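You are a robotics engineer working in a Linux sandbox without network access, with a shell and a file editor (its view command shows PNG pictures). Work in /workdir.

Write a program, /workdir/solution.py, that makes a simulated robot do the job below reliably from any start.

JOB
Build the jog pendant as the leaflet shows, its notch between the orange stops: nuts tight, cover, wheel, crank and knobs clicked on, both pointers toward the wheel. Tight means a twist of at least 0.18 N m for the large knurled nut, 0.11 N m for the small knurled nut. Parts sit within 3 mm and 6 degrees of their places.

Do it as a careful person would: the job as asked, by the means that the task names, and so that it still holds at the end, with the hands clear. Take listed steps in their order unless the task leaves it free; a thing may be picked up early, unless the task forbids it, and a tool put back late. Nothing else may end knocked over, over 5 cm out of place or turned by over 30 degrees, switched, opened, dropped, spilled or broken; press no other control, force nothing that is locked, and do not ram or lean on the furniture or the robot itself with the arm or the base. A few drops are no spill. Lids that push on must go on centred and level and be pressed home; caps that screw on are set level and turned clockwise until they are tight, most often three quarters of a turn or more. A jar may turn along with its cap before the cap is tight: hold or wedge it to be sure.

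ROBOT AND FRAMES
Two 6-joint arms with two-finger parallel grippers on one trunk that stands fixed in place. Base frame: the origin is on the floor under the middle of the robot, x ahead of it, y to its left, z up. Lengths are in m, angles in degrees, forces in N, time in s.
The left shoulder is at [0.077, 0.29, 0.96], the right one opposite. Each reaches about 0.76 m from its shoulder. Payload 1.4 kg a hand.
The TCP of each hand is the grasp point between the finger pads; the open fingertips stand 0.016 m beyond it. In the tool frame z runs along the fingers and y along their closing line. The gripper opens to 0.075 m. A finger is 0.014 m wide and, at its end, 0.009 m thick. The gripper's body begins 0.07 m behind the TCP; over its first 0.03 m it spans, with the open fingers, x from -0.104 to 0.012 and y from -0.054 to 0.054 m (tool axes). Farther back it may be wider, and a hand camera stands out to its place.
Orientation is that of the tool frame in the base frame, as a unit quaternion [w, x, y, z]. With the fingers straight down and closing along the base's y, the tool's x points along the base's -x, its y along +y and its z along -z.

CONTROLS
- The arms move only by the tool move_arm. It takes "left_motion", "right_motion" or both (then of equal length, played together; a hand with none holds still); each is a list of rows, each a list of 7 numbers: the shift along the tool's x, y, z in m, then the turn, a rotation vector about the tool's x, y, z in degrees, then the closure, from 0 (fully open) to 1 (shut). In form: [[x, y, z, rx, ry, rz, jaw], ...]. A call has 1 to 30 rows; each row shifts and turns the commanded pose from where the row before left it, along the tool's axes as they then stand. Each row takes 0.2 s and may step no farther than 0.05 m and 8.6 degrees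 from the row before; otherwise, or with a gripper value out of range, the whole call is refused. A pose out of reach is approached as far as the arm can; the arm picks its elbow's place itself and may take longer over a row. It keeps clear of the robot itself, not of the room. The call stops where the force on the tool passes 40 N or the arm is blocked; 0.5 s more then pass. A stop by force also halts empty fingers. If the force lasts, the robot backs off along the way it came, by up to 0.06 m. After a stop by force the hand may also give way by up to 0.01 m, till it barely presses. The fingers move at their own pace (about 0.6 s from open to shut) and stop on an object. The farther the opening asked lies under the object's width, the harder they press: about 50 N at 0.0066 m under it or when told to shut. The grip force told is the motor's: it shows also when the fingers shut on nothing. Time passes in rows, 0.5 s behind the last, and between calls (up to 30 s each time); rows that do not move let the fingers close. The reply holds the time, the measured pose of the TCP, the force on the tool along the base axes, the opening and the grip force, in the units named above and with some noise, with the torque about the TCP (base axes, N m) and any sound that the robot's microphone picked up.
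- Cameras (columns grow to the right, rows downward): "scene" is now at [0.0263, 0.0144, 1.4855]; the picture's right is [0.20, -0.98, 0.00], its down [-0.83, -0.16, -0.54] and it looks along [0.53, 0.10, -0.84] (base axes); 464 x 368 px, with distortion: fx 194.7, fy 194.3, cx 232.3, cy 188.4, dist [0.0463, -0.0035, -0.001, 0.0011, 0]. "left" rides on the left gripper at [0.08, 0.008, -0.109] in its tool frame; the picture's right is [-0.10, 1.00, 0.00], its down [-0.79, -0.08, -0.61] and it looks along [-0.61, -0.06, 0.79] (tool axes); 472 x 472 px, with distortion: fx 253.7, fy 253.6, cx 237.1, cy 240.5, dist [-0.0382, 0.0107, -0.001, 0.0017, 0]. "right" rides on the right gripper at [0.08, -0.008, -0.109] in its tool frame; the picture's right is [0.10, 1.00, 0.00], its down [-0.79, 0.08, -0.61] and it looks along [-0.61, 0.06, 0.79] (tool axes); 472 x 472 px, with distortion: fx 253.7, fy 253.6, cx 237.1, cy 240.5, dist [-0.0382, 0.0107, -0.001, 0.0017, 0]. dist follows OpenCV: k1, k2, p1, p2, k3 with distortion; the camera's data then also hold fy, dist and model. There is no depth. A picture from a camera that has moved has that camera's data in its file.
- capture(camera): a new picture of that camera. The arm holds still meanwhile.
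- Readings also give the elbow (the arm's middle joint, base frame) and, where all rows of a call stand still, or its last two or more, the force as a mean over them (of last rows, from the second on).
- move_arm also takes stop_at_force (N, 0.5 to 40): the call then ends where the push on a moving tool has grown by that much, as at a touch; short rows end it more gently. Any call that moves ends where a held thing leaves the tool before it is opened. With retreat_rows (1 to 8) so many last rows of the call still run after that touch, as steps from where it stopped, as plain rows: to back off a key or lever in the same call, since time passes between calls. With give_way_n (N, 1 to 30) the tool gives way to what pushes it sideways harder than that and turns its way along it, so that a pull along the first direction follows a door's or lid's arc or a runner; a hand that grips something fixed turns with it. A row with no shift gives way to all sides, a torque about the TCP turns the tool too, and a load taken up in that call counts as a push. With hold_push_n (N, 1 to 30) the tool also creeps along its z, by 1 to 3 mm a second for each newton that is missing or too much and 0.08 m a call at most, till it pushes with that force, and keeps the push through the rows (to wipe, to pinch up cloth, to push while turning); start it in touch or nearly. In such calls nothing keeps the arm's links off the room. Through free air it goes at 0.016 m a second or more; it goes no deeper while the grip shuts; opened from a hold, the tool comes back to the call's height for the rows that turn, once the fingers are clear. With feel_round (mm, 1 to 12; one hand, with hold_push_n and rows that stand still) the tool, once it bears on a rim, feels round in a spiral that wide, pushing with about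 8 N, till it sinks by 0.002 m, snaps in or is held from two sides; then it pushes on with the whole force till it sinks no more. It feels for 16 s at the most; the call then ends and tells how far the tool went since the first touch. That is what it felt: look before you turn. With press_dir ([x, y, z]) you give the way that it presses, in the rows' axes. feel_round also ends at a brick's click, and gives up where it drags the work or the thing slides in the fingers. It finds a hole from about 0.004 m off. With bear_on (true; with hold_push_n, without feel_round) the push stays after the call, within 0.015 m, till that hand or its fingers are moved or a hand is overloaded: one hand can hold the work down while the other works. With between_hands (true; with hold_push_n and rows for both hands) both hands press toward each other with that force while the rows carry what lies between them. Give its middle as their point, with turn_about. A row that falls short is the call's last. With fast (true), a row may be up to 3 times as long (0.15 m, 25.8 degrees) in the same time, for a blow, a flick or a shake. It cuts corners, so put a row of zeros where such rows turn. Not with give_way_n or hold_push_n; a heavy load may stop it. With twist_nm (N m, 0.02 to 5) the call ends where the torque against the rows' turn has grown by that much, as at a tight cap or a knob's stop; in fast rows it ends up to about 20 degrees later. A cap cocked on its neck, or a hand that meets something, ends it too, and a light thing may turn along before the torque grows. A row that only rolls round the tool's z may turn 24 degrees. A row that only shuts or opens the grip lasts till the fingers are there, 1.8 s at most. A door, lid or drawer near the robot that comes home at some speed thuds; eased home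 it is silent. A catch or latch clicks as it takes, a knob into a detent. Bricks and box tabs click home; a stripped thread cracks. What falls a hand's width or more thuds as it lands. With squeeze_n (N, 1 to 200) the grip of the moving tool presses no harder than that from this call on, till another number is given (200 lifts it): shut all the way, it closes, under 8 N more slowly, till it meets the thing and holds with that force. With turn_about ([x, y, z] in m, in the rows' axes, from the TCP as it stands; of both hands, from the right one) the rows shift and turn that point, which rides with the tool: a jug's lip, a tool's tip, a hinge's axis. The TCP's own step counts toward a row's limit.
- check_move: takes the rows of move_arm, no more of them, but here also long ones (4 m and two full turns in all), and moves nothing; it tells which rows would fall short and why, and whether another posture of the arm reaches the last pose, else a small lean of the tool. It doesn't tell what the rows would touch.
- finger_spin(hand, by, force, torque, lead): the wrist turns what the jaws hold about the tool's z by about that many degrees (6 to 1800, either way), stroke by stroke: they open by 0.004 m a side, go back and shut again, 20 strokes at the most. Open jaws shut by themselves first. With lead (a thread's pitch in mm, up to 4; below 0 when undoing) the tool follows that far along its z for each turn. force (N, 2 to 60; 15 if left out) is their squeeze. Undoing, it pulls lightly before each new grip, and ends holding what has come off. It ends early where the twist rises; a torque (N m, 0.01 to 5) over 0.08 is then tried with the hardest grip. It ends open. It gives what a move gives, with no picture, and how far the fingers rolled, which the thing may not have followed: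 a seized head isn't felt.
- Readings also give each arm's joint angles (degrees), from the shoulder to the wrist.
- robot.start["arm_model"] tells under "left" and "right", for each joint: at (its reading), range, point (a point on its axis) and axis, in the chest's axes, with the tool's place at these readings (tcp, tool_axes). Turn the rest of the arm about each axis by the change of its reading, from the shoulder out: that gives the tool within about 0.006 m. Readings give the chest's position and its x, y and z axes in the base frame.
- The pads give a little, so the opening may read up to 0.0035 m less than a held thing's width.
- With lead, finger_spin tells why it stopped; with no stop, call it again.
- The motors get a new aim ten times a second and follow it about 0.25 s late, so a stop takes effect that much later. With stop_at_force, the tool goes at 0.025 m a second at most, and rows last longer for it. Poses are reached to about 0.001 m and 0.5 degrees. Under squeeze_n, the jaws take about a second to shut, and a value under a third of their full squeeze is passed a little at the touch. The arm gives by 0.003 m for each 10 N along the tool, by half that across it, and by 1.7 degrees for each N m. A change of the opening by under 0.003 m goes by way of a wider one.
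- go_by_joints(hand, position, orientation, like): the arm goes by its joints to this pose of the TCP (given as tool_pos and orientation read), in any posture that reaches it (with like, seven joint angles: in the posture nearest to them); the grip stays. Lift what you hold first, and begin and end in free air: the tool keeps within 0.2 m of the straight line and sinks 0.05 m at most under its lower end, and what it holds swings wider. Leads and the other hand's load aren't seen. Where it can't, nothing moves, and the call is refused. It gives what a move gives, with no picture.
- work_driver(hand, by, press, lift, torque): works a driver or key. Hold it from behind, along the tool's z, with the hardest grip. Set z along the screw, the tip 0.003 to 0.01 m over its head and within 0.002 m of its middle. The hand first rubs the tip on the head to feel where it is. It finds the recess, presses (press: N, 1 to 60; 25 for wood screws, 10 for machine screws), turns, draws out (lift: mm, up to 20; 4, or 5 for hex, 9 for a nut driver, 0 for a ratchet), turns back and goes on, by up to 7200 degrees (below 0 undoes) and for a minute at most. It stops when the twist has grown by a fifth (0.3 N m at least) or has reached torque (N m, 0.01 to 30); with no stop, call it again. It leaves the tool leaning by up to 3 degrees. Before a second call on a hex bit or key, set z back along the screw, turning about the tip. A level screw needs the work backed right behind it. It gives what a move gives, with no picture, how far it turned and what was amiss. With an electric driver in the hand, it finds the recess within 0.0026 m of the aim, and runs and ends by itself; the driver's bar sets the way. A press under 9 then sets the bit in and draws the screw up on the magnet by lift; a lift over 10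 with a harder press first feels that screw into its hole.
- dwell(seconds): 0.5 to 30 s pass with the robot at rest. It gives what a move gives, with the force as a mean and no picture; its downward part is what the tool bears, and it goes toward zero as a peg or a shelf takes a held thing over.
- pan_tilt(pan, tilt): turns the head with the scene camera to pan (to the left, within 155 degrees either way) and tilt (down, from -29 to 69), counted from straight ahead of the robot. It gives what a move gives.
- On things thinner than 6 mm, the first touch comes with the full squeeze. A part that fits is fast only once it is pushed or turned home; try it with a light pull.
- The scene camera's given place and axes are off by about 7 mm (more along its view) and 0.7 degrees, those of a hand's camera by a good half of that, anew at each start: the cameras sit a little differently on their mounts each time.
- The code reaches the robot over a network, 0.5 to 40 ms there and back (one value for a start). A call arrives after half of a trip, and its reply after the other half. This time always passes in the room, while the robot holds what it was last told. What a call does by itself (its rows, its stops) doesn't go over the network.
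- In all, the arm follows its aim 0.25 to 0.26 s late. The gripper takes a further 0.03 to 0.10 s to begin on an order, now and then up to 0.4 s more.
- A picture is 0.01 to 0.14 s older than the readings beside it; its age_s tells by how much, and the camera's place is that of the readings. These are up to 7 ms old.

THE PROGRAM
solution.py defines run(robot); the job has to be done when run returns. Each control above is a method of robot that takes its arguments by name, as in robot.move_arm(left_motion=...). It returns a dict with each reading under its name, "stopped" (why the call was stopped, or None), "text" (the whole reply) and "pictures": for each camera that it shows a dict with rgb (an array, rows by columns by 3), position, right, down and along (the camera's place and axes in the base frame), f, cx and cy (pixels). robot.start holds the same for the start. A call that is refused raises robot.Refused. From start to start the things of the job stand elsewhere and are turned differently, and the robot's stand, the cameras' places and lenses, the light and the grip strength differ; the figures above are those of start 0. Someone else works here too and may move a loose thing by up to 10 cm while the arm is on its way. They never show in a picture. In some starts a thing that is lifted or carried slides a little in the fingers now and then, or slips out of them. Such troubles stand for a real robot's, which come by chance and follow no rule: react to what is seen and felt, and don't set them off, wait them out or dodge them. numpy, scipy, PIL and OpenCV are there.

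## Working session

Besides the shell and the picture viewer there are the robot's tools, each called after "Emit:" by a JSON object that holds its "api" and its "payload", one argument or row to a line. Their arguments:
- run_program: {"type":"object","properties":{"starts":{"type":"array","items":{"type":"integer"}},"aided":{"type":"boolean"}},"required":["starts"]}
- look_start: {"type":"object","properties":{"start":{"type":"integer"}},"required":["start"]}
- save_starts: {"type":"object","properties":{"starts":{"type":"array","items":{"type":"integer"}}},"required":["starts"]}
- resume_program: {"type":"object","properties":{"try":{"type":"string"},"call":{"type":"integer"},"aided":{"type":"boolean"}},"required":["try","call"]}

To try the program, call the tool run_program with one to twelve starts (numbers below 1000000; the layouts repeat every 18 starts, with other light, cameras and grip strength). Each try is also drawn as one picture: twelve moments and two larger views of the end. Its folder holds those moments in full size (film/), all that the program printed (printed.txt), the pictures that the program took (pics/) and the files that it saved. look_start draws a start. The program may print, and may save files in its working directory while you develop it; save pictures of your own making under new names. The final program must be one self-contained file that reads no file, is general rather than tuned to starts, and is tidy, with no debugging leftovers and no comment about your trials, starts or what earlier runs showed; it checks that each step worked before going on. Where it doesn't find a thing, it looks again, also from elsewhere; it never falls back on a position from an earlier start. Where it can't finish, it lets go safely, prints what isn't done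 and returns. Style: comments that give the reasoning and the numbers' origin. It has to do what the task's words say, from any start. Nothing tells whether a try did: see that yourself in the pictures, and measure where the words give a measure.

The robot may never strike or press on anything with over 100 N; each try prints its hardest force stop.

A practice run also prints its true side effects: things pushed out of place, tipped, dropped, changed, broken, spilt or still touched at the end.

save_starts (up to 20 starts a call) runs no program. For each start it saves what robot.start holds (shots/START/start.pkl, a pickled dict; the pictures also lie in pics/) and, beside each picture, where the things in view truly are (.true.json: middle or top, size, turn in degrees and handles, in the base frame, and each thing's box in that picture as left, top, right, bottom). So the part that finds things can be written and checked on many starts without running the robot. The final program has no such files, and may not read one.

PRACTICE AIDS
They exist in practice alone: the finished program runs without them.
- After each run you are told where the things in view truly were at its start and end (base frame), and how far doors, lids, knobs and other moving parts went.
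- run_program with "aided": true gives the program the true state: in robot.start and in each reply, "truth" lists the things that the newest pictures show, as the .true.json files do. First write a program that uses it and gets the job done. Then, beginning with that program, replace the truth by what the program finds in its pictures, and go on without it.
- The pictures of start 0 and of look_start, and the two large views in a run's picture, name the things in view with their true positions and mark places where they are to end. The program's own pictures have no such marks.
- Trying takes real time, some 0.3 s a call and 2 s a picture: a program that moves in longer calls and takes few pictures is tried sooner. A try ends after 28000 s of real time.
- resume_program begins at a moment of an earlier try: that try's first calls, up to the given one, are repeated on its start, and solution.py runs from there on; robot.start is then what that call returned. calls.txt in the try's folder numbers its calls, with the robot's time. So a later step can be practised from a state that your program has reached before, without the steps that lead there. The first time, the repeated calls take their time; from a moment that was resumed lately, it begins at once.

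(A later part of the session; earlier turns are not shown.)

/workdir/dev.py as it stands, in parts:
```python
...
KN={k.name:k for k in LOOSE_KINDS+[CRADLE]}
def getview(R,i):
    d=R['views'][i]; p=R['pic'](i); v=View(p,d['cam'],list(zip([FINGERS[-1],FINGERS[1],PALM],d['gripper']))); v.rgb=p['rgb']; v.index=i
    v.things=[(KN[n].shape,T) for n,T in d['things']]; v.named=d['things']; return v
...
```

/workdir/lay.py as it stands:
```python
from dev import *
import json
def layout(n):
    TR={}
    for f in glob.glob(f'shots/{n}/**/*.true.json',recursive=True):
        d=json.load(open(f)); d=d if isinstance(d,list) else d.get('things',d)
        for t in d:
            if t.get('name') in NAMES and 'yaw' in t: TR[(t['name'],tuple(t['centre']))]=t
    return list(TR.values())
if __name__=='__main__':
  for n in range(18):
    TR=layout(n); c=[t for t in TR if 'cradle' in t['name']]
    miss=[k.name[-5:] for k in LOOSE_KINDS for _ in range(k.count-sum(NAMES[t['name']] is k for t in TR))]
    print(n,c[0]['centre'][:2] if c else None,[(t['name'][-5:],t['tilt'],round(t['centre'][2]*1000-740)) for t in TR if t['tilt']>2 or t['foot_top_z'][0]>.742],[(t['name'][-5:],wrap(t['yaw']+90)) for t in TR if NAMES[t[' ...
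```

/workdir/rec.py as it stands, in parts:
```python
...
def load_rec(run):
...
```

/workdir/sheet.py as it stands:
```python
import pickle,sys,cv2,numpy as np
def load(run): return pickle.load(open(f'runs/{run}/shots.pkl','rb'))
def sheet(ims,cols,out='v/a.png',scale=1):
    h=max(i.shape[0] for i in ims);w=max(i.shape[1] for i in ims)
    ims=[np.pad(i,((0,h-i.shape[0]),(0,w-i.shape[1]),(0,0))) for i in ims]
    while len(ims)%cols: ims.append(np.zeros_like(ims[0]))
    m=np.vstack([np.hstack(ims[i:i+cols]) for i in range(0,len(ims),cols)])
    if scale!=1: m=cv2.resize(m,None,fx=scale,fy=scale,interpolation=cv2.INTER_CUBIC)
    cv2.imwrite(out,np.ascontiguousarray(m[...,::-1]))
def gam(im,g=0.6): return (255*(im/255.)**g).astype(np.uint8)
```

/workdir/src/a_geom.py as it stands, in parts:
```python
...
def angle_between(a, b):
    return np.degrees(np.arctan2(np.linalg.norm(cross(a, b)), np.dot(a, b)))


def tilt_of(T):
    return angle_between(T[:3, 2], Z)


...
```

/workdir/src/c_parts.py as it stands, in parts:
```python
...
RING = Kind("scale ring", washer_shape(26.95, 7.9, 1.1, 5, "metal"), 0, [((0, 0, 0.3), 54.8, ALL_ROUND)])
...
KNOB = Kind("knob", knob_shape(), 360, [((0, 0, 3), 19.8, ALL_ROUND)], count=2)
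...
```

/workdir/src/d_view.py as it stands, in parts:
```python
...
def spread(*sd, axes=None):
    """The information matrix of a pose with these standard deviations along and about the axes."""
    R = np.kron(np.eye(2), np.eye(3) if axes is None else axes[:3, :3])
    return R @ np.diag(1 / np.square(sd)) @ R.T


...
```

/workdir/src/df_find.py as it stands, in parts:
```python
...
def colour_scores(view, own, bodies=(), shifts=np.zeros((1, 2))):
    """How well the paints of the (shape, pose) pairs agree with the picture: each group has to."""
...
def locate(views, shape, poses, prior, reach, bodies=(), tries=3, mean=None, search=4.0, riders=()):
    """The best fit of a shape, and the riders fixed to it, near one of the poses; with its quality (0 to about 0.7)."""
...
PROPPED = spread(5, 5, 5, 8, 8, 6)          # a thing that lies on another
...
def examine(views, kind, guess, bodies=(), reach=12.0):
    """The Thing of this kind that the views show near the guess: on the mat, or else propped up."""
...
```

```bash
cd /workdir && cat src/df_find.py
```

```text
# ---------------------------------------------------------------------------
# Finding things by colour and outline.
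# ---------------------------------------------------------------------------

def slide(layers, which, uv, shifts):
    """The mean (0 to 1) of layers[which] at the pixels uv, for each of the pixel shifts."""
    at = np.round(uv[:, None] + shifts).astype(int)
    return layers[which[:, None], at[..., 1].clip(0, layers.shape[1] - 1),
                  at[..., 0].clip(0, layers.shape[2] - 1)].mean(axis=0) / 255


def colour_scores(view, own, bodies=(), shifts=np.zeros((1, 2))):
    """How well the paints of the (shape, pose) pairs agree with the picture: each group has to."""
    groups = [(colour, apply(T, spots)) for shape, T in own for colour, spots in shape.paints]
    if not groups:
        return np.ones(len(shifts))
    spots, logs = np.vstack([spots for _, spots in groups]), []
    uv, seen = view.pixels(spots), view.sees(spots, bodies, own)
    group = np.repeat(np.arange(len(groups)), [len(spots) for _, spots in groups])
    for k in np.unique(group[seen]):
        mine = uv[seen & (group == k)]
        logs.append(np.log(0.1 + 0.9 * slide(view.colour(groups[k][0])[None], np.zeros(len(mine), int), mine, shifts)))
    return np.exp(np.mean(logs, axis=0)) if logs else np.full(len(shifts), 0.6)


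def best_matches(views, members, poses, reach, bodies=(), gripper=True, axes=np.eye(3)):
    """The poses, each slid along the first two axes by up to reach mm to where it matches best; best first."""
    pixel = np.linalg.norm(poses[0][:3, 3] - views[0].eye) / views[0].f[0]
    count = int(np.clip(reach / pixel / 1.3, 2, 20))
    moves = np.mgrid[-count:count + 1, -count:count + 1].reshape(2, -1).T * reach / count @ axes[:3, :2].T
    matches = []
    for T in poses:
        own, total = [(s, T @ M) for s, M in members], np.zeros(len(moves))
        for view in views:
            points, uv, normals = view.edges(own, bodies, gripper)
            if len(uv) >= 10:
                every, middle = len(uv) // 130 + 1, points.mean(axis=0)
                directions = np.round(np.arctan2(normals[:, 1], normals[:, 0]) / (np.pi / 8)).astype(int) % 8
                shifts = view.pixels(middle + moves) - view.pixels(middle)
                scores = slide(view.edge_maps, directions[::every], uv[::every], shifts)
                scores = scores * np.sqrt(colour_scores(view, own, bodies, shifts)) * len(uv) / (len(uv) + 4)
                if view is not views[0]:
                    scores = cv2.dilate(scores.reshape(2 * count + 1, -1), np.ones((3, 3))).ravel()
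                total += scores
        matches.append((total.max(), shifted(T, moves[total.argmax()])))
    return [T for _, T in sorted(matches, key=lambda m: -m[0])]


def locate(views, shape, poses, prior, reach, bodies=(), tries=3, mean=None, search=4.0, riders=()):
    """The best fit of a shape, and the riders fixed to it, near one of the poses; with its quality (0 to about 0.7)."""
    best, members = Fit(poses[0]), [(shape, pose()), *riders]
    for T in best_matches(views, members, poses, reach, bodies)[:tries]:
        fit = fit_edges(views, members, T, prior, bodies, search, mean)
        if fit.count:
            own = [(s, fit.T @ M) for s, M in members]
            colours = np.mean([colour_scores(view, own, bodies)[0] for view in views])
            fit.quality = fit.support * np.sqrt(colours) - 0.01 * fit.slip
        if fit.quality > best.quality:
            best = fit
    return best


def find_cradle(view):
    """The cradle's fit, found by its four orange stops, whose spread in the picture tells the distance."""
    orange, best = (view.colour("orange") * view.clear > 180).astype(np.uint8), Fit(pose())
    count, clusters = cv2.connectedComponents(cv2.dilate(orange, np.ones((35, 35))))
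    for k in range(1, count):
        uv = np.argwhere((clusters == k) & (orange > 0))[:, ::-1]
        if len(uv) < 60:
            continue
        rays = view.rays(uv)
        rays /= np.maximum(-rays[:, 2:], 0.1)
        spreads, axes = np.linalg.eigh(np.cov(rays[:, :2].T))
        yaw = np.degrees(np.arctan2(axes[1, 0], axes[0, 0]))
        # The stops' middle lies 71 mm from the cradle's and 20 mm up; they spread by 30 mm across.
        poses = [pose(view.eye + rays.mean(axis=0) * 30 * scale / np.sqrt(spreads[1]), yaw=yaw + flip + turn)
                 @ pose((71, 0, -20))
                 for flip in (0, 180) for turn in (-6, -3, 0, 3, 6) for scale in (0.9, 0.95, 1, 1.05, 1.1)]
        fit = locate([view], CRADLE.shape, poses, spread(20, 20, 20, 5, 5, 5), 12, tries=5, search=10)
        best = max(best, fit, key=lambda fit: fit.quality)
    return best


class Plan:
    """The colours of several views, laid out as seen from above on level planes."""

    CELL = 2.5

    def __init__(self, views, low, high):
        self.views, self.layers = views, {}
        self.grid = np.stack(np.meshgrid(*[np.arange(a, b, self.CELL) for a, b in zip(low, high)], indexing="ij"), -1)
        self.region = np.ones(self.grid.shape[:2], bool)      # where proposals are made

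    def mat_region(self):
        """The cells of the mat, with the things on it filled in: a rectangle, less what hides its far side."""
        def disc(radius):
            return cv2.getStructuringElement(cv2.MORPH_ELLIPSE, (2 * int(radius / self.CELL) + 1,) * 2)
        mat = cv2.morphologyEx(np.uint8(self.layer("mat", 0) > 0.6), cv2.MORPH_OPEN, disc(5))
        patches = cv2.connectedComponents(mat, connectivity=4)[1]
        mat = np.uint8(patches == 1 + np.bincount(patches.ravel(), minlength=2)[1:].argmax())
        mat = cv2.morphologyEx(np.pad(mat, 30), cv2.MORPH_CLOSE, disc(60))[30:-30, 30:-30] > 0
        rows, columns = mat.sum(axis=1), mat.sum(axis=0)
        mat &= (rows > 0.3 * rows.max())[:, None] & (columns > 0.3 * columns.max())
        return np.maximum.accumulate(mat[::-1])[::-1] & np.maximum.accumulate(mat.any(axis=1))[:, None]

    def layer(self, colour, z):
        z = 3 * round(z / 3)
        if (colour, z) not in self.layers:
            points = np.dstack([self.grid, np.full(self.grid.shape[:2], z)])
            totals, weights = {name: 2e-4 for name in (["mat"] if colour == "mat" else COLOURS)}, 1e-3
            for view in self.views:
                uv, ray = np.float32(view.pixels(points)), points - view.eye
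                weight = cv2.remap(view.clear, uv, None, cv2.INTER_NEAREST) * (ray @ view.cam[:3, 2] > 20)
                # Near views from straight above count most: less is hidden in them.
                weight = np.float32(weight * (ray[..., 2] / np.square(ray).sum(axis=2) * 300) ** 4)
                weights = weights + weight
                for name in totals:
                    totals[name] = totals[name] + weight / 255 * cv2.remap(view.colour(name), uv, None, cv2.INTER_LINEAR)
            self.layers.update({(name, z): total / weights for name, total in totals.items()})
        return self.layers[colour, z]

    def mean_over(self, colour, spots):
        """For each cell, the mean match of the colour at the spots, counted from that cell."""
        total = np.zeros(self.grid.shape[:2], np.float32)
        for x, y, z in spots:
            move = np.float32([[1, 0, -round(y / self.CELL)], [0, 1, -round(x / self.CELL)]])
            total += cv2.warpAffine(self.layer(colour, z), move, total.shape[::-1], flags=cv2.INTER_NEAREST)
        return total / len(spots)

    def proposals(self, kind, count):
        """Up to count poses where the colours suggest such a thing in one of its stances."""
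        best, which, poses = np.zeros(self.grid.shape[:2]), np.zeros(self.grid.shape[:2], int), []
        for stance in kind.stances:
            turn = kind.turn if tilt_of(stance) < 1 else 360 if tilt_of(stance) < 179 else kind.turn
            for yaw in np.arange(0, max(turn, 1), 7.5 if kind.radius > 50 else 22.5):
                T = pose(yaw=yaw) @ stance
                groups = [self.mean_over(colour, apply(T, spots)) for colour, spots in kind.shape.paints]
                colour, spots = kind.shape.paints[0]
                halo = halo_of(apply(T, kind.shape.corners), apply(T, spots)[:, 2].mean())
                score = np.prod(np.array(groups) + 0.05, axis=0) ** (1 / len(groups))
                score *= 1 - 0.8 * self.mean_over(colour, halo)
                which[score > best] = len(poses)
                best = np.maximum(best, score)
                poses.append(T)
        found, best = [], best * self.region
        top = best.max()
        while len(found) < count and best.max() > max(0.25, 0.5 * top):
            cell = np.unravel_index(best.argmax(), best.shape)
            found.append(shifted(poses[which[cell]], np.r_[self.grid[cell], 0]))
            best[np.linalg.norm(self.grid - self.grid[cell], axis=2) < min(kind.radius, 25) + 3] = 0
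        return found


def halo_of(corners, z, count=20):
    """Points at height z that run 5 mm outside the outline of the corners as seen from above."""
    outline = corners[ConvexHull(corners[:, :2]).vertices, :2]
    outline = np.vstack([outline, outline[:1]])
    run = np.r_[0, np.cumsum(np.linalg.norm(np.diff(outline, axis=0), axis=1))]
    at = (np.arange(count) + 0.5) / count * run[-1]
    here, ahead = (np.column_stack([np.interp(at + d, run, c) for c in outline.T]) for d in (0, 0.1))
    return np.c_[here + 5 * unit(ahead - here)[:, ::-1] * (1, -1), np.full(count, z)]


class Thing:
    """A thing on the bench: its pose, and how well the pictures showed it."""

    def __init__(self, kind, T, quality=0.0):
        self.kind, self.T, self.quality = kind, T, quality
        self.fixed = False      # part of the assembly

    @property
    def body(self):
        return self.kind.shape, self.T

    @property
    def middle(self):
        return apply(self.T, self.kind.middle)

    @property
    def corners(self):
        return apply(self.T, self.kind.shape.corners)

    def clashes(self, other):
        """Whether the two would have to be inside each other."""
        for a, b in ((self, other), (other, self)):
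            points = np.vstack([a.middle] + [apply(a.T, spots) for _, spots in a.kind.shape.paints])
            planes = b.kind.envelope
            depth = -(apply(inv(b.T), points) @ planes[:, :3].T + planes[:, 3]).max(axis=1)
            if depth[0] > 0.5 or (depth > -1).mean() > 0.4:
                return True
        return False


FLAT = spread(5, 5, 1.2, 0.4, 0.4, 6)       # a thing that stands on the mat
PROPPED = spread(5, 5, 5, 8, 8, 6)          # a thing that lies on another


def on_mat(kind, T):
    return shifted(T, -Z * apply(T, kind.shape.corners)[:, 2].min())


def turned(kind, T, axis_angle):
    """T turned about the thing's middle."""
    middle = apply(T, kind.middle)
    return pose(middle, rot(axis_angle)) @ shifted(T, -middle)


def examine(views, kind, guess, bodies=(), reach=12.0):
    """The Thing of this kind that the views show near the guess: on the mat, or else propped up."""
    if kind.turn == 0 and tilt_of(guess) < 45:
        yaws = [0]
    elif kind.radius > 50:
        yaws = [flip + d for flip in range(0, kind.turn, 180) for d in (-4, 0, 4)]
    else:
        yaws = np.arange(0, kind.turn or 360, 15)
    fit = locate(views, kind.shape, [on_mat(kind, turned(kind, guess, Z * yaw)) for yaw in yaws], FLAT, reach, bodies)
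    if tilt_of(guess) > 3 or guess[2, 3] > 3.5:
        kept = locate(views, kind.shape, [guess], PROPPED, reach, bodies)
        if kept.quality > fit.quality + 0.015:
            fit = kept
    if kind.may_lean and fit.quality > 0.15:
        base = fit.T if fit.quality > 0.3 else guess
        poses = [shifted(on_mat(kind, base), Z * z) for z in (8, 14)]
        poses += [on_mat(kind, turned(kind, base, rot(Z * way) @ X * tilt))
                  for tilt in (10, 20, 30) for way in range(0, 360, 45 if tilt < 15 else 30)]
        propped = locate(views, kind.shape, poses, PROPPED, reach, bodies, tries=5)
        if propped.quality > fit.quality + 0.015 and apply(propped.T, kind.shape.corners)[:, 2].min() > -5:
            fit = propped
    return Thing(kind, fit.T, fit.quality)


def mat_round(views, thing, bodies):
    """The share of the thing's outline beside which the mat shows."""
    halo, shows = halo_of(thing.corners, 0), []
    for view in views:
        seen = view.sees(halo, bodies, [thing.body])
        shows += list(sample(view.colour("mat"), view.pixels(halo)[None])[0, seen] / 255)
    return (np.sum(shows) + 1) / (len(shows) + 2)


def best_views(views, kind, T, bodies, count, least=0.45):
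    """The views that show most of the thing, and at least that share of it; the nearest first."""
    spots = apply(T, np.vstack([spots for _, spots in kind.shape.paints] + [kind.shape.points[::7]]))
    shares, distances = np.array([(v.sees(spots, bodies).mean(), np.linalg.norm(v.eye - T[:3, 3])) for v in views]).T
    worth = shares ** 3 / distances * (shares >= least) * (distances < 400)
    return [views[k] for k in np.argsort(worth)[::-1][:count] if worth[k] > max(worth) / 3]


def identify(plan, wanted, known):
    """The things of the wanted kinds (a kind is listed once for each) that the plan's views show."""
    found, wanted, candidates = [], list(wanted), []

    def judge(kind, T):
        bodies = [thing.body for thing in known + found]
        views = best_views(plan.views, kind, T, bodies, 2)
        thing = examine(views, kind, T, bodies) if views else Thing(kind, T)
        # A real thing has some mat round it, unlike its drawing on the leaflet or a patch of a larger thing.
        thing.quality *= min(1.0, 0.6 + mat_round(views, thing, bodies))
        return thing

    for kind in dict.fromkeys(wanted):
        for T in plan.proposals(kind, wanted.count(kind) + 3):
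            if not any(map(Thing(kind, T).clashes, known)):
                candidates.append(judge(kind, T))
    while candidates:
        thing = max(candidates, key=lambda thing: thing.quality)
        candidates.remove(thing)
        if thing.quality > 0.36 and thing.kind in wanted and not any(map(thing.clashes, known + found)):
            wanted.remove(thing.kind)
            found.append(thing)
    return found
```

```bash
cd /workdir && cat src/d_view.py src/a_geom.py; cat show.py
```

```text
# ---------------------------------------------------------------------------
# Pictures, and fitting shapes to their edges.
# ---------------------------------------------------------------------------

# Ranges of log brightness, greenness and warmth against the mat's, which takes out light and colour cast.
COLOURS = {
    "mat": ((-0.7, 0.4), (-0.035, 0.05), (-0.08, 0.08)),
    "black": ((-9, -0.65), (-0.2, -0.05), (-0.2, 0.15)),
    "slate": ((-0.95, -0.25), (-0.16, -0.07), (-0.06, 0.03)),
    "grey": ((-0.7, 0.0), (-0.16, -0.07), (-0.06, 0.03)),
    "metal": ((-0.75, 9), (-0.18, -0.07), (-0.1, 0.16)),
    "mirror": ((-2.2, 9), (-0.18, -0.07), (-0.1, 0.18)),
    "pale": ((0.05, 9), (-0.18, -0.05), (-0.4, 0.2)),
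    "green": ((-9, -0.2), (0.12, 9), (-0.6, 0.1)),
    "navy": ((-9, -0.35), (-0.2, 0.05), (-9, -0.35)),
    "blue": ((-0.45, 0.4), (-0.2, 0.1), (-9, -0.45)),
    "brass": ((-1.2, 9), (-0.06, 0.2), (0.25, 1.1)),
    "orange": ((-1.2, 0.4), (-0.35, 0.05), (0.9, 9)),
    "red": ((-9, 0.2), (-9, -0.22), (0.3, 9)),
}
COLOUR_SOFTNESS = (0.2, 0.03, 0.08)


def distinctness(slope, level):
    """Relative contrast, saturating, so that faint edges on black count and glints do not dominate."""
    contrast = np.maximum(slope - 1.2, 0) / (level + 25)     # 1.2 grey levels a pixel is grain
    return contrast / (contrast + 0.08)


def sample(image, uv):
    return cv2.remap(image, np.float32(uv), None, cv2.INTER_LINEAR, borderMode=cv2.BORDER_REPLICATE)


class View:
    """A hand camera's picture, with the best known pose of the camera and of the gripper before it."""

    def __init__(self, picture, cam, gripper):
        self.f = vec(picture["f"], picture.get("fy", picture["f"]))
        self.centre = vec(picture["cx"], picture["cy"])
        self.dist = vec(*picture.get("dist", [0] * 5))
        self.image = cv2.GaussianBlur(picture["rgb"].astype(np.float32), (0, 0), 0.6)
        self.size = vec(*self.image.shape[1::-1])
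        self.cam = cam
        self.gripper = gripper      # (shape, pose in the camera's frame), the two fingers first
        self.colours = {}
        self.anchored = False       # whether cam comes from the cradle in this very picture

    @property
    def slack(self):
        """Pixels by which it may disagree with another: the arm's readings are only good to a millimetre or two."""
        return 0.3 if self.anchored else 2.0

    @property
    def eye(self):
        return self.cam[:3, 3]

    def pixels(self, points):
        p = (points - self.eye) @ self.cam[:3, :3]
        depth = np.maximum(p[..., 2], 1.0)
        x, y = p[..., 0] / depth, p[..., 1] / depth
        r2 = np.minimum(x * x + y * y, 4.0)
        k1, k2, p1, p2, k3 = self.dist
        gain = 1 + r2 * (k1 + r2 * (k2 + r2 * k3))
        return self.centre + self.f * np.stack([x * gain + 2 * p1 * x * y + p2 * (r2 + 2 * x * x),
                                                y * gain + 2 * p2 * x * y + p1 * (r2 + 2 * y * y)], -1)

    def rays(self, uv):
        flat = cv2.undistortPoints(np.float64((uv - self.centre) / self.f)[:, None], np.eye(3), self.dist)[:, 0]
        return np.c_[flat, np.ones(len(flat))] @ self.cam[:3, :3].T

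    def clear(self):
        """1 where the gripper leaves the view free."""
        clear = np.ones(self.image.shape[:2], np.uint8)
        for shape, T in self.gripper:
            for corners in shape.hulls:
                outline = cv2.convexHull(self.pixels(apply(self.cam @ T, corners)).astype(np.int32))
                cv2.fillConvexPoly(clear, outline, 0)
        return cv2.erode(clear, np.ones((7, 7)))

    def tone(self):
        """Each pixel's log brightness, greenness and warmth, less the mat's."""
        r, g, b = np.moveaxis(np.log(self.image + 4), -1, 0)
        tone = np.stack([np.log(self.image.mean(axis=-1) + 1), g - (r + b) / 2, r - b], -1)
        # The fingers are a known grey, which tells roughly how the mat must look; then the mat tells it itself.
        backs = [apply(self.cam @ T, [(5.8, side * (0.5 - z / 6), z) for z in range(-45, -10, 3)])
                 for side, (_, T) in zip((-1, 1), self.gripper)]
        mat = np.median(sample(tone, self.pixels(np.array(backs))).reshape(-1, 3), axis=0) + (1.1, 0.08, -0.04)
        pixels = tone[::3, ::3][self.clear[::3, ::3] > 0]
        for window in ((0.7, 0.045, 0.09), (0.5, 0.03, 0.04)):
            near = (np.abs(pixels - mat) < window).all(axis=1)
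            if near.sum() > 300:
                mat = np.median(pixels[near], axis=0)
        return np.float16(tone - mat)

    def colour(self, name):
        """How well each pixel fits the named colour (0 to 255)."""
        if name not in self.colours:
            low, high = np.float32(COLOURS[name]).T
            if self.eye[2] < 185:       # this close, the hand shades what lies between the fingers
                low[0] -= 0.8
            outside = np.maximum(np.maximum(low - self.tone, self.tone - high), 0) / np.float32(COLOUR_SOFTNESS)
            self.colours[name] = np.uint8(255 * np.clip(1 - outside, 0, 1).prod(axis=-1))
        return self.colours[name]

    def edge_maps(self):
        """For each of eight directions, how distinct an edge runs within about a pixel (0 to 255)."""
        gx, gy = (cv2.Sobel(self.image, cv2.CV_32F, *d) / 8 for d in ((1, 0), (0, 1)))
        xx, xy, yy = (gx * gx).sum(2), (gx * gy).sum(2), (gy * gy).sum(2)
        strength = distinctness(np.sqrt(xx + yy), self.image.mean(axis=2))
        maps = []
        for angle in np.arange(8) * np.pi / 8:
            c, s = float(np.cos(angle)), float(np.sin(angle))
            aligned = (c * c * xx + 2 * c * s * xy + s * s * yy) / (xx + yy + 1e-6)
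            maps.append(cv2.blur(strength * np.square(np.square(aligned)), (3, 3)))
        return np.uint8(255 * np.array(maps))

    def sees(self, points, bodies=(), own=(), gripper=True):
        """Which points are in the picture and hidden by neither gripper, bodies nor their own shapes."""
        uv = self.pixels(points)
        seen = ((uv > 3) & (uv < self.size - 4)).all(axis=1)
        if not seen.any():
            return seen
        # The gripper is grown a little, since an edge next to its outline is blurred into that.
        screens = [(s, T, -0.08) for s, T in own] + [(s, T, -0.25) for s, T in bodies]
        if gripper and not sample(self.clear, uv[None, seen]).all():
            screens += [(s, self.cam @ T, 0.8) for s, T in self.gripper]
        for shape, T, grow in screens:
            seen[seen] = ~shape.hides((points[seen] - T[:3, 3]) @ T[:3, :3], (self.eye - T[:3, 3]) @ T[:3, :3], grow)
        return seen

    def edges(self, own, bodies=(), gripper=True):
        """The visible edge points of the (shape, pose) pairs in own, their pixels and normals."""
        points, tangents = [], []
        for shape, T in own:
            p, t = shape.edges_from((self.eye - T[:3, 3]) @ T[:3, :3])
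            points.append(apply(T, p))
            tangents.append(t @ T[:3, :3].T)
        points, tangents = np.vstack(points), np.vstack(tangents)
        side_on = np.abs((tangents * unit(points - self.eye)).sum(axis=1)) < 0.98
        keep = side_on & self.sees(points, bodies, own, gripper)
        points, tangents = points[keep], tangents[keep]
        uv = self.pixels(points)
        along = unit(self.pixels(points + 0.1 * tangents) - uv + 1e-12)
        return points, uv, along[:, ::-1] * (-1, 1)

    def steps(self, uv, normals, reach):
        """Where the picture has a step along each normal, and how distinct it is (0 to 1)."""
        offsets = np.arange(-reach - 1, reach + 1.01, 0.5)
        across = uv[:, None] + offsets[None, :, None] * normals[:, None]
        left, middle, right = (sample(self.image, across + k * (normals[:, ::-1] * (1, -1))[:, None])
                               for k in (-1.2, 0, 1.2))
        profile = (left + middle + right) / 3
        slope = np.linalg.norm(profile[:, 2:] - profile[:, :-2], axis=2)
        a, b, c = slope[:, :-2], slope[:, 1:-1], slope[:, 2:]
        peak = (b >= a) & (b > c)
        at = offsets[2:-2] + 0.25 * peak * (a - c) / np.minimum(a - 2 * b + c, -1e-6)
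        askew = np.linalg.norm(right - left, axis=2)[:, 2:-2] / 2.4 / (b + 1e-6)     # the step runs another way
        return at, peak * distinctness(b, profile[:, 2:-2].mean(axis=2)) / (1 + (askew / 0.5) ** 4)


def spread(*sd, axes=None):
    """The information matrix of a pose with these standard deviations along and about the axes."""
    R = np.kron(np.eye(2), np.eye(3) if axes is None else axes[:3, :3])
    return R @ np.diag(1 / np.square(sd)) @ R.T


class Fit:
    """A fitted pose T, the share of its edges that were found, and the pictures' information on it."""

    def __init__(self, T, support=0.0, count=0, information=np.zeros((6, 6))):
        self.T, self.support, self.count, self.information = T, support, count, information
        self.quality = 0.0


def fit_edges(views, members, T, prior, bodies=(), reach=4.0, mean=None, gripper=True):
    """Move the rigid group of (shape, pose in the group) from T until its edges lie on the pictures'.

    Each edge point is drawn to the steps near it, within a range that shrinks from reach to a pixel.
    The prior (an information matrix) ties the pose to mean, which is T unless given. The pose is that
    in the first view; the others may shift by their slack.
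    """
    mean, slips = T if mean is None else mean, np.zeros((len(views), 2))
    if len(members) == 1 and members[0][0].round:
        prior = prior + 1e4 * np.outer(*[np.r_[0, 0, 0, T[:3, 2]]] * 2)
    slacks = np.array([max(view.slack, views[0].slack) for view in views])
    for search in [reach / 2 ** k for k in range(4) if reach / 2 ** k > 3] + [3.0]:
        tracks = []
        for k, view in enumerate(views):
            points, uv, normals = view.edges([(s, T @ M) for s, M in members], bodies, gripper)
            if len(points) >= 6:
                pull = np.column_stack([((view.pixels(points + 0.01 * e) - uv) * normals).sum(1) / 0.01
                                        for e in (X, Y, Z)])
                tracks.append((k, apply(inv(T), points), uv + slips[k], normals, pull,
                               *view.steps(uv + slips[k], normals, search)))
        if not tracks:
            return Fit(T)
        for sigma in np.geomspace(search / 2, max(0.7, search / 4), 5):
            H, g, found, slip_steps = np.zeros((6, 6)), np.zeros(6), [], []
            for k, local, uv, normals, pull, at, strength in tracks:
                points = apply(T, local)
                off = at - ((views[k].pixels(points) + slips[k] - uv) * normals).sum(1)[:, None]
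                share = strength * np.exp(-0.5 * (off / sigma) ** 2)
                total = share.sum(1)
                found.append(total / (total + 0.25))
                # Neighbouring points err together, so each counts for 2 px rather than its own 0.4.
                J = np.c_[pull, np.radians(cross(points - T[:3, 3], pull)), normals]
                A, b = (J.T * found[-1]) @ J, J.T @ (found[-1] * (share * off).sum(1) / (total + 1e-9))
                stiffness = 1 / slacks[k] ** 2 if k else 1e6
                give = np.linalg.inv(A[6:, 6:] + stiffness * np.eye(2))
                slip_steps.append((k, give @ (b[6:] - stiffness * slips[k]), give @ A[6:, :6]))
                H += A[:6, :6] - A[:6, 6:] @ slip_steps[-1][2]
                g += b[:6] - A[:6, 6:] @ slip_steps[-1][1]
            step = np.linalg.solve(H + prior, g - prior @ gap(T, mean))
            T = nudged(T, step)
            for k, own, coupled in slip_steps:
                slips[k] += own - coupled @ step
    found = np.concatenate(found)
    fit = Fit(T, found.sum() / (len(found) + 4), len(found), H)
    fit.slip = np.square(slips / np.maximum(slacks, 2)[:, None]).sum()
    return fit
import contextlib
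import functools
import itertools

import cv2
import numpy as np
from scipy.spatial import ConvexHull, cKDTree
from scipy.spatial.transform import Rotation

cv2.setNumThreads(1)

# ---------------------------------------------------------------------------
# Poses. Lengths are in mm and angles in degrees; a pose is a 4 x 4 matrix.
# ---------------------------------------------------------------------------

X, Y, Z = np.eye(3)


def vec(*values):
    return np.array(values, float)


def unit(v):
    return v / np.linalg.norm(v, axis=-1, keepdims=True)


def cross(a, b):
    return a[..., [1, 2, 0]] * b[..., [2, 0, 1]] - a[..., [2, 0, 1]] * b[..., [1, 2, 0]]


def rot(rotvec):
    return cv2.Rodrigues(np.radians(np.asarray(rotvec, float)))[0]


def rotvec(R):
    if np.trace(R) < -0.9:      # near half a turn, where the short formula loses the axis
        return Rotation.from_matrix(R).as_rotvec(degrees=True)
    axis = vec(R[2, 1] - R[1, 2], R[0, 2] - R[2, 0], R[1, 0] - R[0, 1])
    sine = np.linalg.norm(axis) + 1e-15
    return axis / sine * np.degrees(np.arctan2(sine, np.trace(R) - 1))


def pose(p=(0, 0, 0), R=None, yaw=0.0):
    T = np.eye(4)
    T[:3, :3] = rot(Z * yaw) if R is None else R
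    T[:3, 3] = p
    return T


def inv(T):
    return pose(-T[:3, :3].T @ T[:3, 3], T[:3, :3].T)


def apply(T, points):
    return np.asarray(points, float) @ T[:3, :3].T + T[:3, 3]


def nudged(T, d):
    """T shifted by d[:3] and turned about its own origin by d[3:]."""
    return pose(T[:3, 3] + d[:3], rot(d[3:]) @ T[:3, :3])


def gap(A, B):
    """The nudge that takes B to A."""
    return np.r_[A[:3, 3] - B[:3, 3], rotvec(A[:3, :3] @ B[:3, :3].T)]


def shifted(T, d):
    return pose(T[:3, 3] + d, T[:3, :3])


def wrap(angle, period=360.0):
    return (angle + period / 2) % period - period / 2


def yaw_of(T):
    return np.degrees(np.arctan2(T[1, 0], T[0, 0]))


def angle_between(a, b):
    return np.degrees(np.arctan2(np.linalg.norm(cross(a, b)), np.dot(a, b)))


def tilt_of(T):
    return angle_between(T[:3, 2], Z)


def swing(a, b):
    """The shortest rotation that takes direction a to b."""
    axis = cross(a, b)
    return rot(axis / (np.linalg.norm(axis) + 1e-12) * angle_between(a, b))

from dev import *
import sys
# show.py run mode ids..   mode: f full, c crop x3 near fingers, m medium; append n = no edges
run,mode=sys.argv[1:3]; ids=[int(x) for x in sys.argv[3:]]
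run=sorted(_r.split('/')[-1] for _r in glob.glob(f'/workdir/runs/{run}'))[-1]
o=dict(f=dict(cols=3),s=dict(cols=4,scale=.75),c=dict(cols=3,crop=(155,130,320,290),scale=3),m=dict(cols=2,crop=(95,40,380,300),scale=2.4),t=dict(cols=4,crop=(175,150,300,275),scale=3))[mode[0]]
show(run,ids,edges='n' not in mode,**o)
```

```bash
cd /workdir && cat lg; grep -E "found" runs/027_start9/log.txt | head -2; W=170 ./lg 027_start9 575 600 "look"; echo; W=170 ./lg 027_start0 1463 1495 "look "; python3 -c "
from lay import *
for n in (0,9):
    L=layout(n)
    print(type(L)); print([x for x in (L.items() if isinstance(L,dict) else L) if 'crank' in str(x) or 'ring' in str(x)])
" | cut -c1-900
```

```text
#!/bin/bash
# lg run [from] [to] [exclude]
d=$(ls -d /workdir/runs/$1 | tail -1)
awk -v a=${2:-0} -v b=${3:-99999} '($1+0>=a && $1+0<=b)' $d/log.txt | grep -v "look \|parent \|CHECKP\|mount \|stops so far: [0-9]*, the hardest at [0-9]* N$" | grep -v "${4:-NOTHING}" | sed 's/   */ /g; s/^ //; s/-0\.0 /0 /g; s/ 0\.0 / 0 /g; s/\[0\.0 /[0 /g' | cut -c1-${W:-190}
  67   84s found wheel 0.69 block 0.69 e nut 0.67 shell 0.65 board 0.65 g peg 0.64 crank 0.64 l nut 0.63 knob 0.62 cover 0.62  ring 0.60 witch 0.60 coder 0.59 l nut 0.57 witch 0.54 knob 0.49 | missing cable gland board rest
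 326  440s found witch 0.61 gland 0.50  rest 0.40 | missing
575 740s seated cable gland 0.52 [-0.7 -0.2 0.5 0 -3.9 0.0] [-84.8 -0.3 19.6] [True, True] #245
575 740s DONE gland 0 
581 752s inspect front cover 0.68 [0 0.2 -0.1 0.8 -0.1 -0.1] tilt 0.65 [-27.2 -121.1 6.6] #247
587 766s inspect scale ring 0.60 [1.0 -3.3 -9.7 1.4 15.6 -0.2] tilt 15.52 [-71.5 -128.5 5.7] #249
587 766s direct 0.17
587 766s errand cover left 0.17 yaw 2.60 lean 0.00 open 71.80
591 775s hover 0.63 [-27.5 -121.2 -0.3] #250
591 775s descend 23.96 [-0.8 -0.7 2.0 -0.8 0 -0.4]
593 776s hover 0.58 [-27.7 -121.3 0.1] #251
593 776s descend 15.96 [2.3 -1.6 3.4 0 -0.3 0.1]
595 779s hover 0.59 [-27.6 -121.2 -0.0] #252
595 779s descend 15.96 [0.2 0.3 -0.1 0.2 0.1 0.0]
597 782s hover 0.56 [-27.6 -121.3 0.2] #253
599 783s hover 0.55 [-27.5 -121.2 0.1] #254

1463 2070s seated knob 0.49 [-0.2 0.4 -0.5 0 1.3 0.3] [-44.2 0 53.9] [True, True] #540
1463 2070s DONE near knob 3 cover [0 -1 39] 0 0 d nut [46 -1 55] -8 0 wheel [46 -1 67] 0 0 d nut [-44 -1 49] 108 0 d nut [-10 -1 49] 8 0 knob [-44 -1 61] 1 0
1470 2086s inspect knob 0.58 [-0.2 1.2 -0.7 -0.1 0.1 -2.3] tilt 0.22 [209.9 -73.0 7.4] #542
1470 2086s direct 26.48
1470 2086s relay knob right 8.59 [5.0 -80.0 0.0] 0.00
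1473 2094s hover 0.48 [208.0 -72.5 2.2] #543
1473 2094s descend 24.36 [-3.3 3.8 2.4 0.2 -0.5 -0.9]
1475 2096s hover 0.31 [208.0 -72.3 0.1] #544
1475 2096s descend 16.36 [1.8 -2.0 0.1 0.1 0 -0.1]
1477 2097s hover 0.24 [208.0 -72.3 0.1] #545
1477 2097s TROUBLE the knob is no longer where it was
1486 2112s inspect knob 0.55 [1.9 -0.9 -0.5 -0.1 0.1 -0.3] tilt 0.38 [210.0 -73.3 7.6] #547
1486 2112s direct 27.03
1486 2112s relay knob right 9.00 [5.0 -80.0 0.0] 0.00
1489 2119s hover 0.56 [208.5 -73.1 0.9] #548
1489 2119s descend 24.59 [-2.9 3.1 -4.7 -0.1 -0.5 1.3]
1491 2121s hover 0.26 [209.9 -72.9 1.2] #549
1491 2121s descend 16.59 [0.7 2.0 2.7 -0.4 -0.1 0.9]
1493 2123s hover 0.23 [209.9 -72.9 1.2] #550
1493 2123s TROUBLE the knob is no longer where it was
<class 'list'>
[{'name': 'scale ring', 'centre': [0.393, -0.11, 0.745], 'size': [0.055, 0.055, 0.006], 'yaw': -97.0, 'tilt': 5, 'foot_top_z': [0.739, 0.752], 'box': [58, 205, 98, 236]}]
<class 'list'>
[{'name': 'scale ring', 'centre': [0.327, 0.005, 0.756], 'size': [0.055, 0.055, 0.006], 'yaw': 46.0, 'tilt': 0, 'foot_top_z': [0.753, 0.759], 'box': [59, 140, 99, 176]}, {'name': 'crank handle', 'centre': [0.385, -0.062, 0.753], 'size': [0.013, 0.013, 0.027], 'yaw': 159.0, 'tilt': 0, 'foot_top_z': [0.74, 0.767], 'box': [54, 194, 67, 205]}]
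```

```bash
cd /workdir && cat dev.py lay.py rec.py
```

```text
from rec import *
from sheet import sheet,gam
import glob as _g
for f in sorted(_g.glob('/workdir/src/[a-y]*_*.py')): exec(open(f).read())
NAMES={'back shell':SHELL,'circuit board':BOARD,'rotary switch':SWITCH,'round encoder':ENCODER,'cable gland':GLAND,'front cover':COVER,'scale ring':RING,'small knurled nut':SMALL_NUT,'large knurled nut':LARGE_NUT,'hand wheel':WHEEL,'selector knob':KNOB,'crank handle':CRANK,'board rest':REST,'ring peg':PEG,'crank block':BLOCK,'assembly cradle':CRADLE}
def truth_T(t,C=np.eye(4)):
    k=NAMES[t['name']]; T=pose(np.array(t['centre'])*1000,yaw=t['yaw']+90)
    c=k.shape.corners; T=T@pose(-(c.min(0)*[1,1,0]+c.max(0))/2)
    return inv(C)@T
def draw(v,items,scale=2,g=0.6,bodies=()):
    im=cv2.resize(gam(v.rgb,g),None,fx=scale,fy=scale,interpolation=cv2.INTER_CUBIC)
    for it in items:
        _,uv,_=v.edges([it[:2]],bodies)
        for u in uv: cv2.circle(im,tuple(np.round(((u+.5)*scale-.5)*8).astype(int)),5,it[2] if len(it)>2 else (255,0,255),-1,cv2.LINE_AA,3)
    return im[::-1,::-1]
def mkview(R,m,C):
    p=R['pic'](m[1]); v=View(p,inv(C)@m[2],[(s,inv(m[3])@T) for s,T in fingers_at(m[4])+[(PALM,pose())]]); v.rgb=p['rgb']; v.hand=m[5]; return v
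def dbg(*a,**k): pass
KN={k.name:k for k in LOOSE_KINDS+[CRADLE]}
def getview(R,i):
    d=R['views'][i]; p=R['pic'](i); v=View(p,d['cam'],list(zip([FINGERS[-1],FINGERS[1],PALM],d['gripper']))); v.rgb=p['rgb']; v.index=i
    v.things=[(KN[n].shape,T) for n,T in d['things']]; v.named=d['things']; return v
def show(run,ids,cols=3,crop=None,scale=1,edges=True,g=0.6):
    R=load_rec(run) if isinstance(run,str) else run; ims=[]
    for i in ids:
        if i in R['views']:
            v=getview(R,i); im=cv2.resize(gam(v.rgb,g),None,fx=scale,fy=scale,interpolation=cv2.INTER_CUBIC)
            for k,it in enumerate(v.things if edges else []):
                _,uv,_=v.edges([it],v.things[:k]+v.things[k+1:])
                for u in uv: cv2.circle(im,tuple(np.round(((u+.5)*scale-.5)*8).astype(int)),4,(255,0,255) if k else (0,200,255),-1,cv2.LINE_AA,3)
        else: im=cv2.resize(gam(R['pic'](i)['rgb'],g),None,fx=scale,fy=scale,interpolation=cv2.INTER_CUBIC)
        if crop: im=im[int(crop[1]*scale):int(crop[3]*scale),int(crop[0]*scale):int(crop[2]*scale)]
        im=np.ascontiguousarray(im[::-1,::-1]); cv2.putText(im,str(i),(4,16),0,.55,(255,255,0),2); ims.append(im)
    sheet(ims,min(cols,len(ims)))
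from dev import *
import json
def layout(n):
    TR={}
    for f in glob.glob(f'shots/{n}/**/*.true.json',recursive=True):
        d=json.load(open(f)); d=d if isinstance(d,list) else d.get('things',d)
        for t in d:
            if t.get('name') in NAMES and 'yaw' in t: TR[(t['name'],tuple(t['centre']))]=t
    return list(TR.values())
if __name__=='__main__':
  for n in range(18):
    TR=layout(n); c=[t for t in TR if 'cradle' in t['name']]
    miss=[k.name[-5:] for k in LOOSE_KINDS for _ in range(k.count-sum(NAMES[t['name']] is k for t in TR))]
    print(n,c[0]['centre'][:2] if c else None,[(t['name'][-5:],t['tilt'],round(t['centre'][2]*1000-740)) for t in TR if t['tilt']>2 or t['foot_top_z'][0]>.742],[(t['name'][-5:],wrap(t['yaw']+90)) for t in TR if NAMES[t['name']] in(SHELL,COVER,BOARD,GLAND) and abs(wrap(t['yaw']+90))>100],'unseen',*miss)
import pickle,glob,json,cv2,numpy as np
np.set_printoptions(precision=2,suppress=True,linewidth=200)
def load_rec(run):
    R=pickle.load(open(f'/workdir/runs/{run}/rec.pkl','rb'))
    files=sorted([f for f in glob.glob(f'/workdir/runs/{run}/pics/*.png') if not f.split('/')[-1].startswith('000_')],key=lambda f:int(f.split('/')[-1].split('_')[0]))
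    caps=[l for l in R['log'] if l[0]=='capture']
    files=files[len(files)-len(caps):]
    def pic(i):
        l=caps[i-1]; p=dict(l[2]['pictures'][l[1]['camera']]); p['rgb']=cv2.imread(files[i-1])[...,::-1].copy(); p['index']=i; return p
    R['pic']=pic; R['caps']=caps; R['files']=files
    return R
```

```bash
cd /workdir && python3 show.py 027_start0 s 541 542 543 544 545 548 549 550 && cp v/a.png v/b.png && python3 show.py 027_start9 s 246 247 248 249; grep -E "crank" runs/027_start0/log.txt | head -5 | cut -c1-300
```

```text
  67   90s found block 0.66  ring 0.65 shell 0.65 e nut 0.64 cover 0.64 board 0.62 knob 0.60 witch 0.60 l nut 0.60 knob 0.60 gland 0.59 coder 0.58 witch 0.56  rest 0.56 l nut 0.55 g peg 0.55 wheel 0.55 crank 0.47 | missing
```

View /workdir/v/b.png

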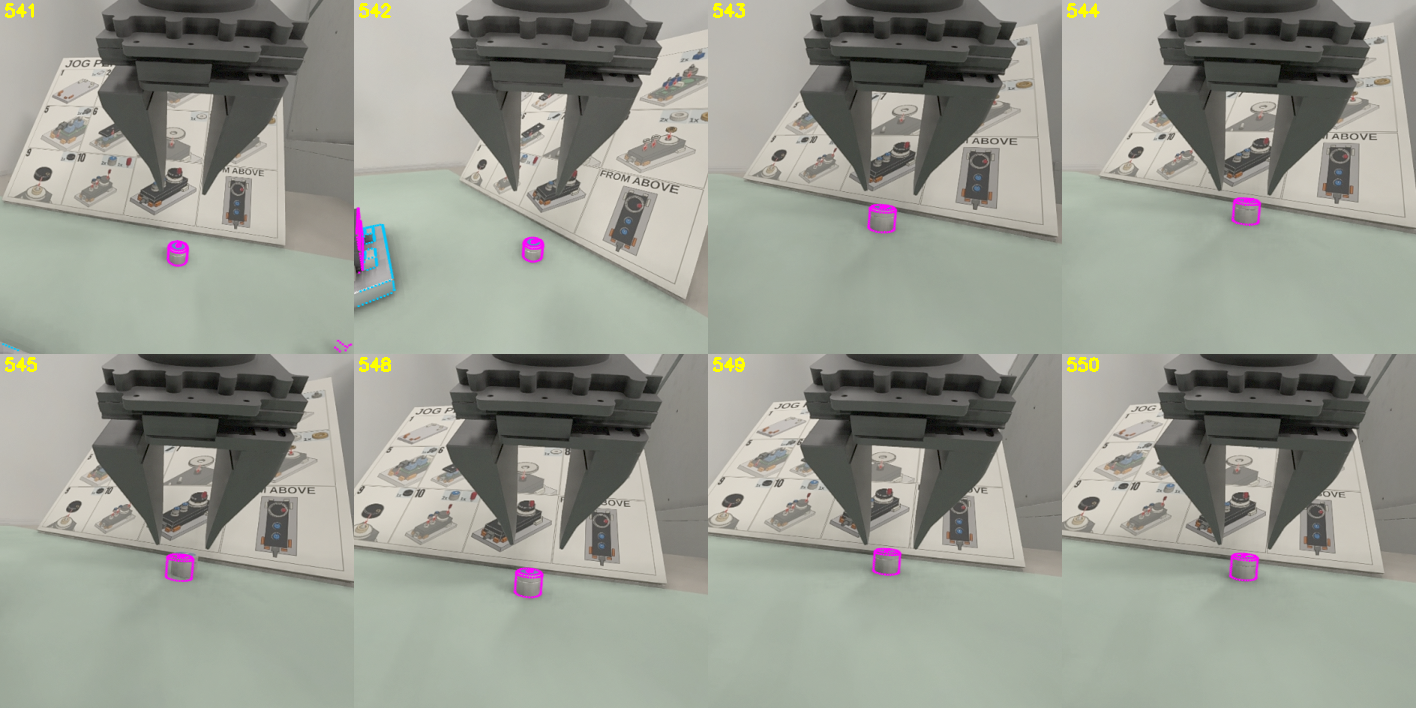

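View /workdir/v/a.png

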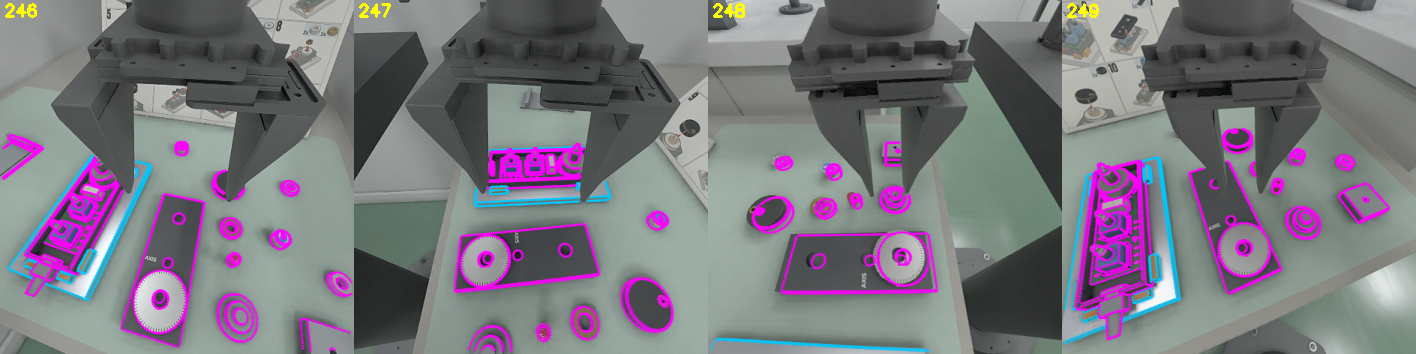

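```bash
cd /workdir && cat > q1.py <<'E'
from dev import *
R=load_rec('027_start9')
vs=[getview(R,i) for i in (249,)]
print(sorted(R['views'])[240:252])
vs=[getview(R,i) for i in (249,248)]
for v in vs: v.anchored=True
named=vs[1].named
ring=[T for n,T in named if n=='scale ring'][0]; bodies=[(KN[n].shape,T) for n,T in named if n!='scale ring']
print(ring[:3,3],tilt_of(ring))
for vv in (vs,vs[:1],vs[1:]):
    k=locate(vv,RING.shape,[ring],PROPPED,9,bodies); print('kept',k.quality,k.support,k.count,k.T[:3,3],tilt_of(k.T))
    t=examine(vv,RING,ring,bodies,9); print('exam',t.quality,t.T[:3,3],tilt_of(t.T))
R=load_rec('027_start0')
for i in (542,543,544,545,549,550):
    v=getview(R,i); ks=[T for n,T in v.named if n=='knob' and T[0,3]>150][0]
    f=locate([v],KNOB.shape,[ks],spread(4,4,3,.6,.6,4),6,[]); print(i,f.quality,f.support,f.count,[colour_scores(v,[(KNOB.shape,f.T)])], 'elev',90-angle_between(v.eye-ks[:3,3],Z))
E
python3 q1.py; grep -n "look .*#24[89]\|look right" runs/027_start9/log.txt | awk '$2>=580 && $2<=590' ; W=200 ./lg 027_start9 581 587 XX; awk '$1>=581 && $1<=587' runs/027_start9/log.txt | cut -c1-150
```

```text
[249, 250, 251, 252, 253, 254, 255, 256, 257, 258, 259, 260]
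[ -73.15 -125.16   12.99] 0.22291904168915036
kept 0.5222321041841381 0.524370630065929 339 [ -72.58 -125.82   11.89] 1.765235222788982
exam 0.6029170166975939 [ -72.16 -128.48    3.31] 15.515064546910372
kept 0.700786020195272 0.7007860201952721 169 [ -73.25 -125.52   13.7 ] 1.437662515753837
exam 0.700786020195272 [ -73.25 -125.52   13.7 ] 1.437662515753837
kept 0.7286542321140533 0.7286542321140533 169 [ -68.3  -126.21   17.06] 2.2012009449685648
exam 0.7286542321140533 [ -68.3  -126.21   17.06] 2.2012009449685648
542 0.5809660250366231 0.5809660250366232 113 [array([1.])] elev 35.684007149209975
543 0.45902514356228763 0.5785525631141036 108 [array([0.63])] elev 18.58054218704423
544 0.3132618665836449 0.49955276371568047 104 [array([0.39])] elev 16.208009040582127
545 0.21847468125898914 0.49504460060599675 104 [array([0.19])] elev 16.567944218798715
549 0.2581939581646608 0.5677357681505786 92 [array([0.21])] elev 15.142675161974623
550 0.2351576579528793 0.5180044109378409 93 [array([0.21])] elev 16.294559414080098
919: 581  752s look right off=[0.9 -0.1 -0.7 0.2 -0.3 -0.3] q=0.59 n=1500
923: 584  760s look  #248
925: 587  766s look  #249
581 752s inspect front cover 0.68 [0 0.2 -0.1 0.8 -0.1 -0.1] tilt 0.65 [-27.2 -121.1 6.6] #247
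587 766s inspect scale ring 0.60 [1.0 -3.3 -9.7 1.4 15.6 -0.2] tilt 15.52 [-71.5 -128.5 5.7] #249
587 766s direct 0.17
587 766s errand cover left 0.17 yaw 2.60 lean 0.00 open 71.80
 581  752s look right off=[0.9 -0.1 -0.7 0.2 -0.3 -0.3] q=0.59 n=1500
 581  752s look  #247
 581  752s inspect front cover 0.68 [0.0 0.2 -0.1 0.8 -0.1 -0.1] tilt 0.65 [-27.2 -121.1 6.6] #247
 584  760s look left off=[6.3 2.3 2.5 -0.4 -0.8 0.6] q=0.60 n=196
 584  760s look  #248
 587  766s look left off=[-0.7 -1.4 -2.0 0.5 -0.3 -0.2] q=0.54 n=2031
 587  766s look  #249
 587  766s inspect scale ring 0.60 [1.0 -3.3 -9.7 1.4 15.6 -0.2] tilt 15.52 [-71.5 -128.5 5.7] #249
 587  766s direct 0.17
 587  766s errand cover left 0.17 yaw 2.60 lean 0.00 open 71.80
```

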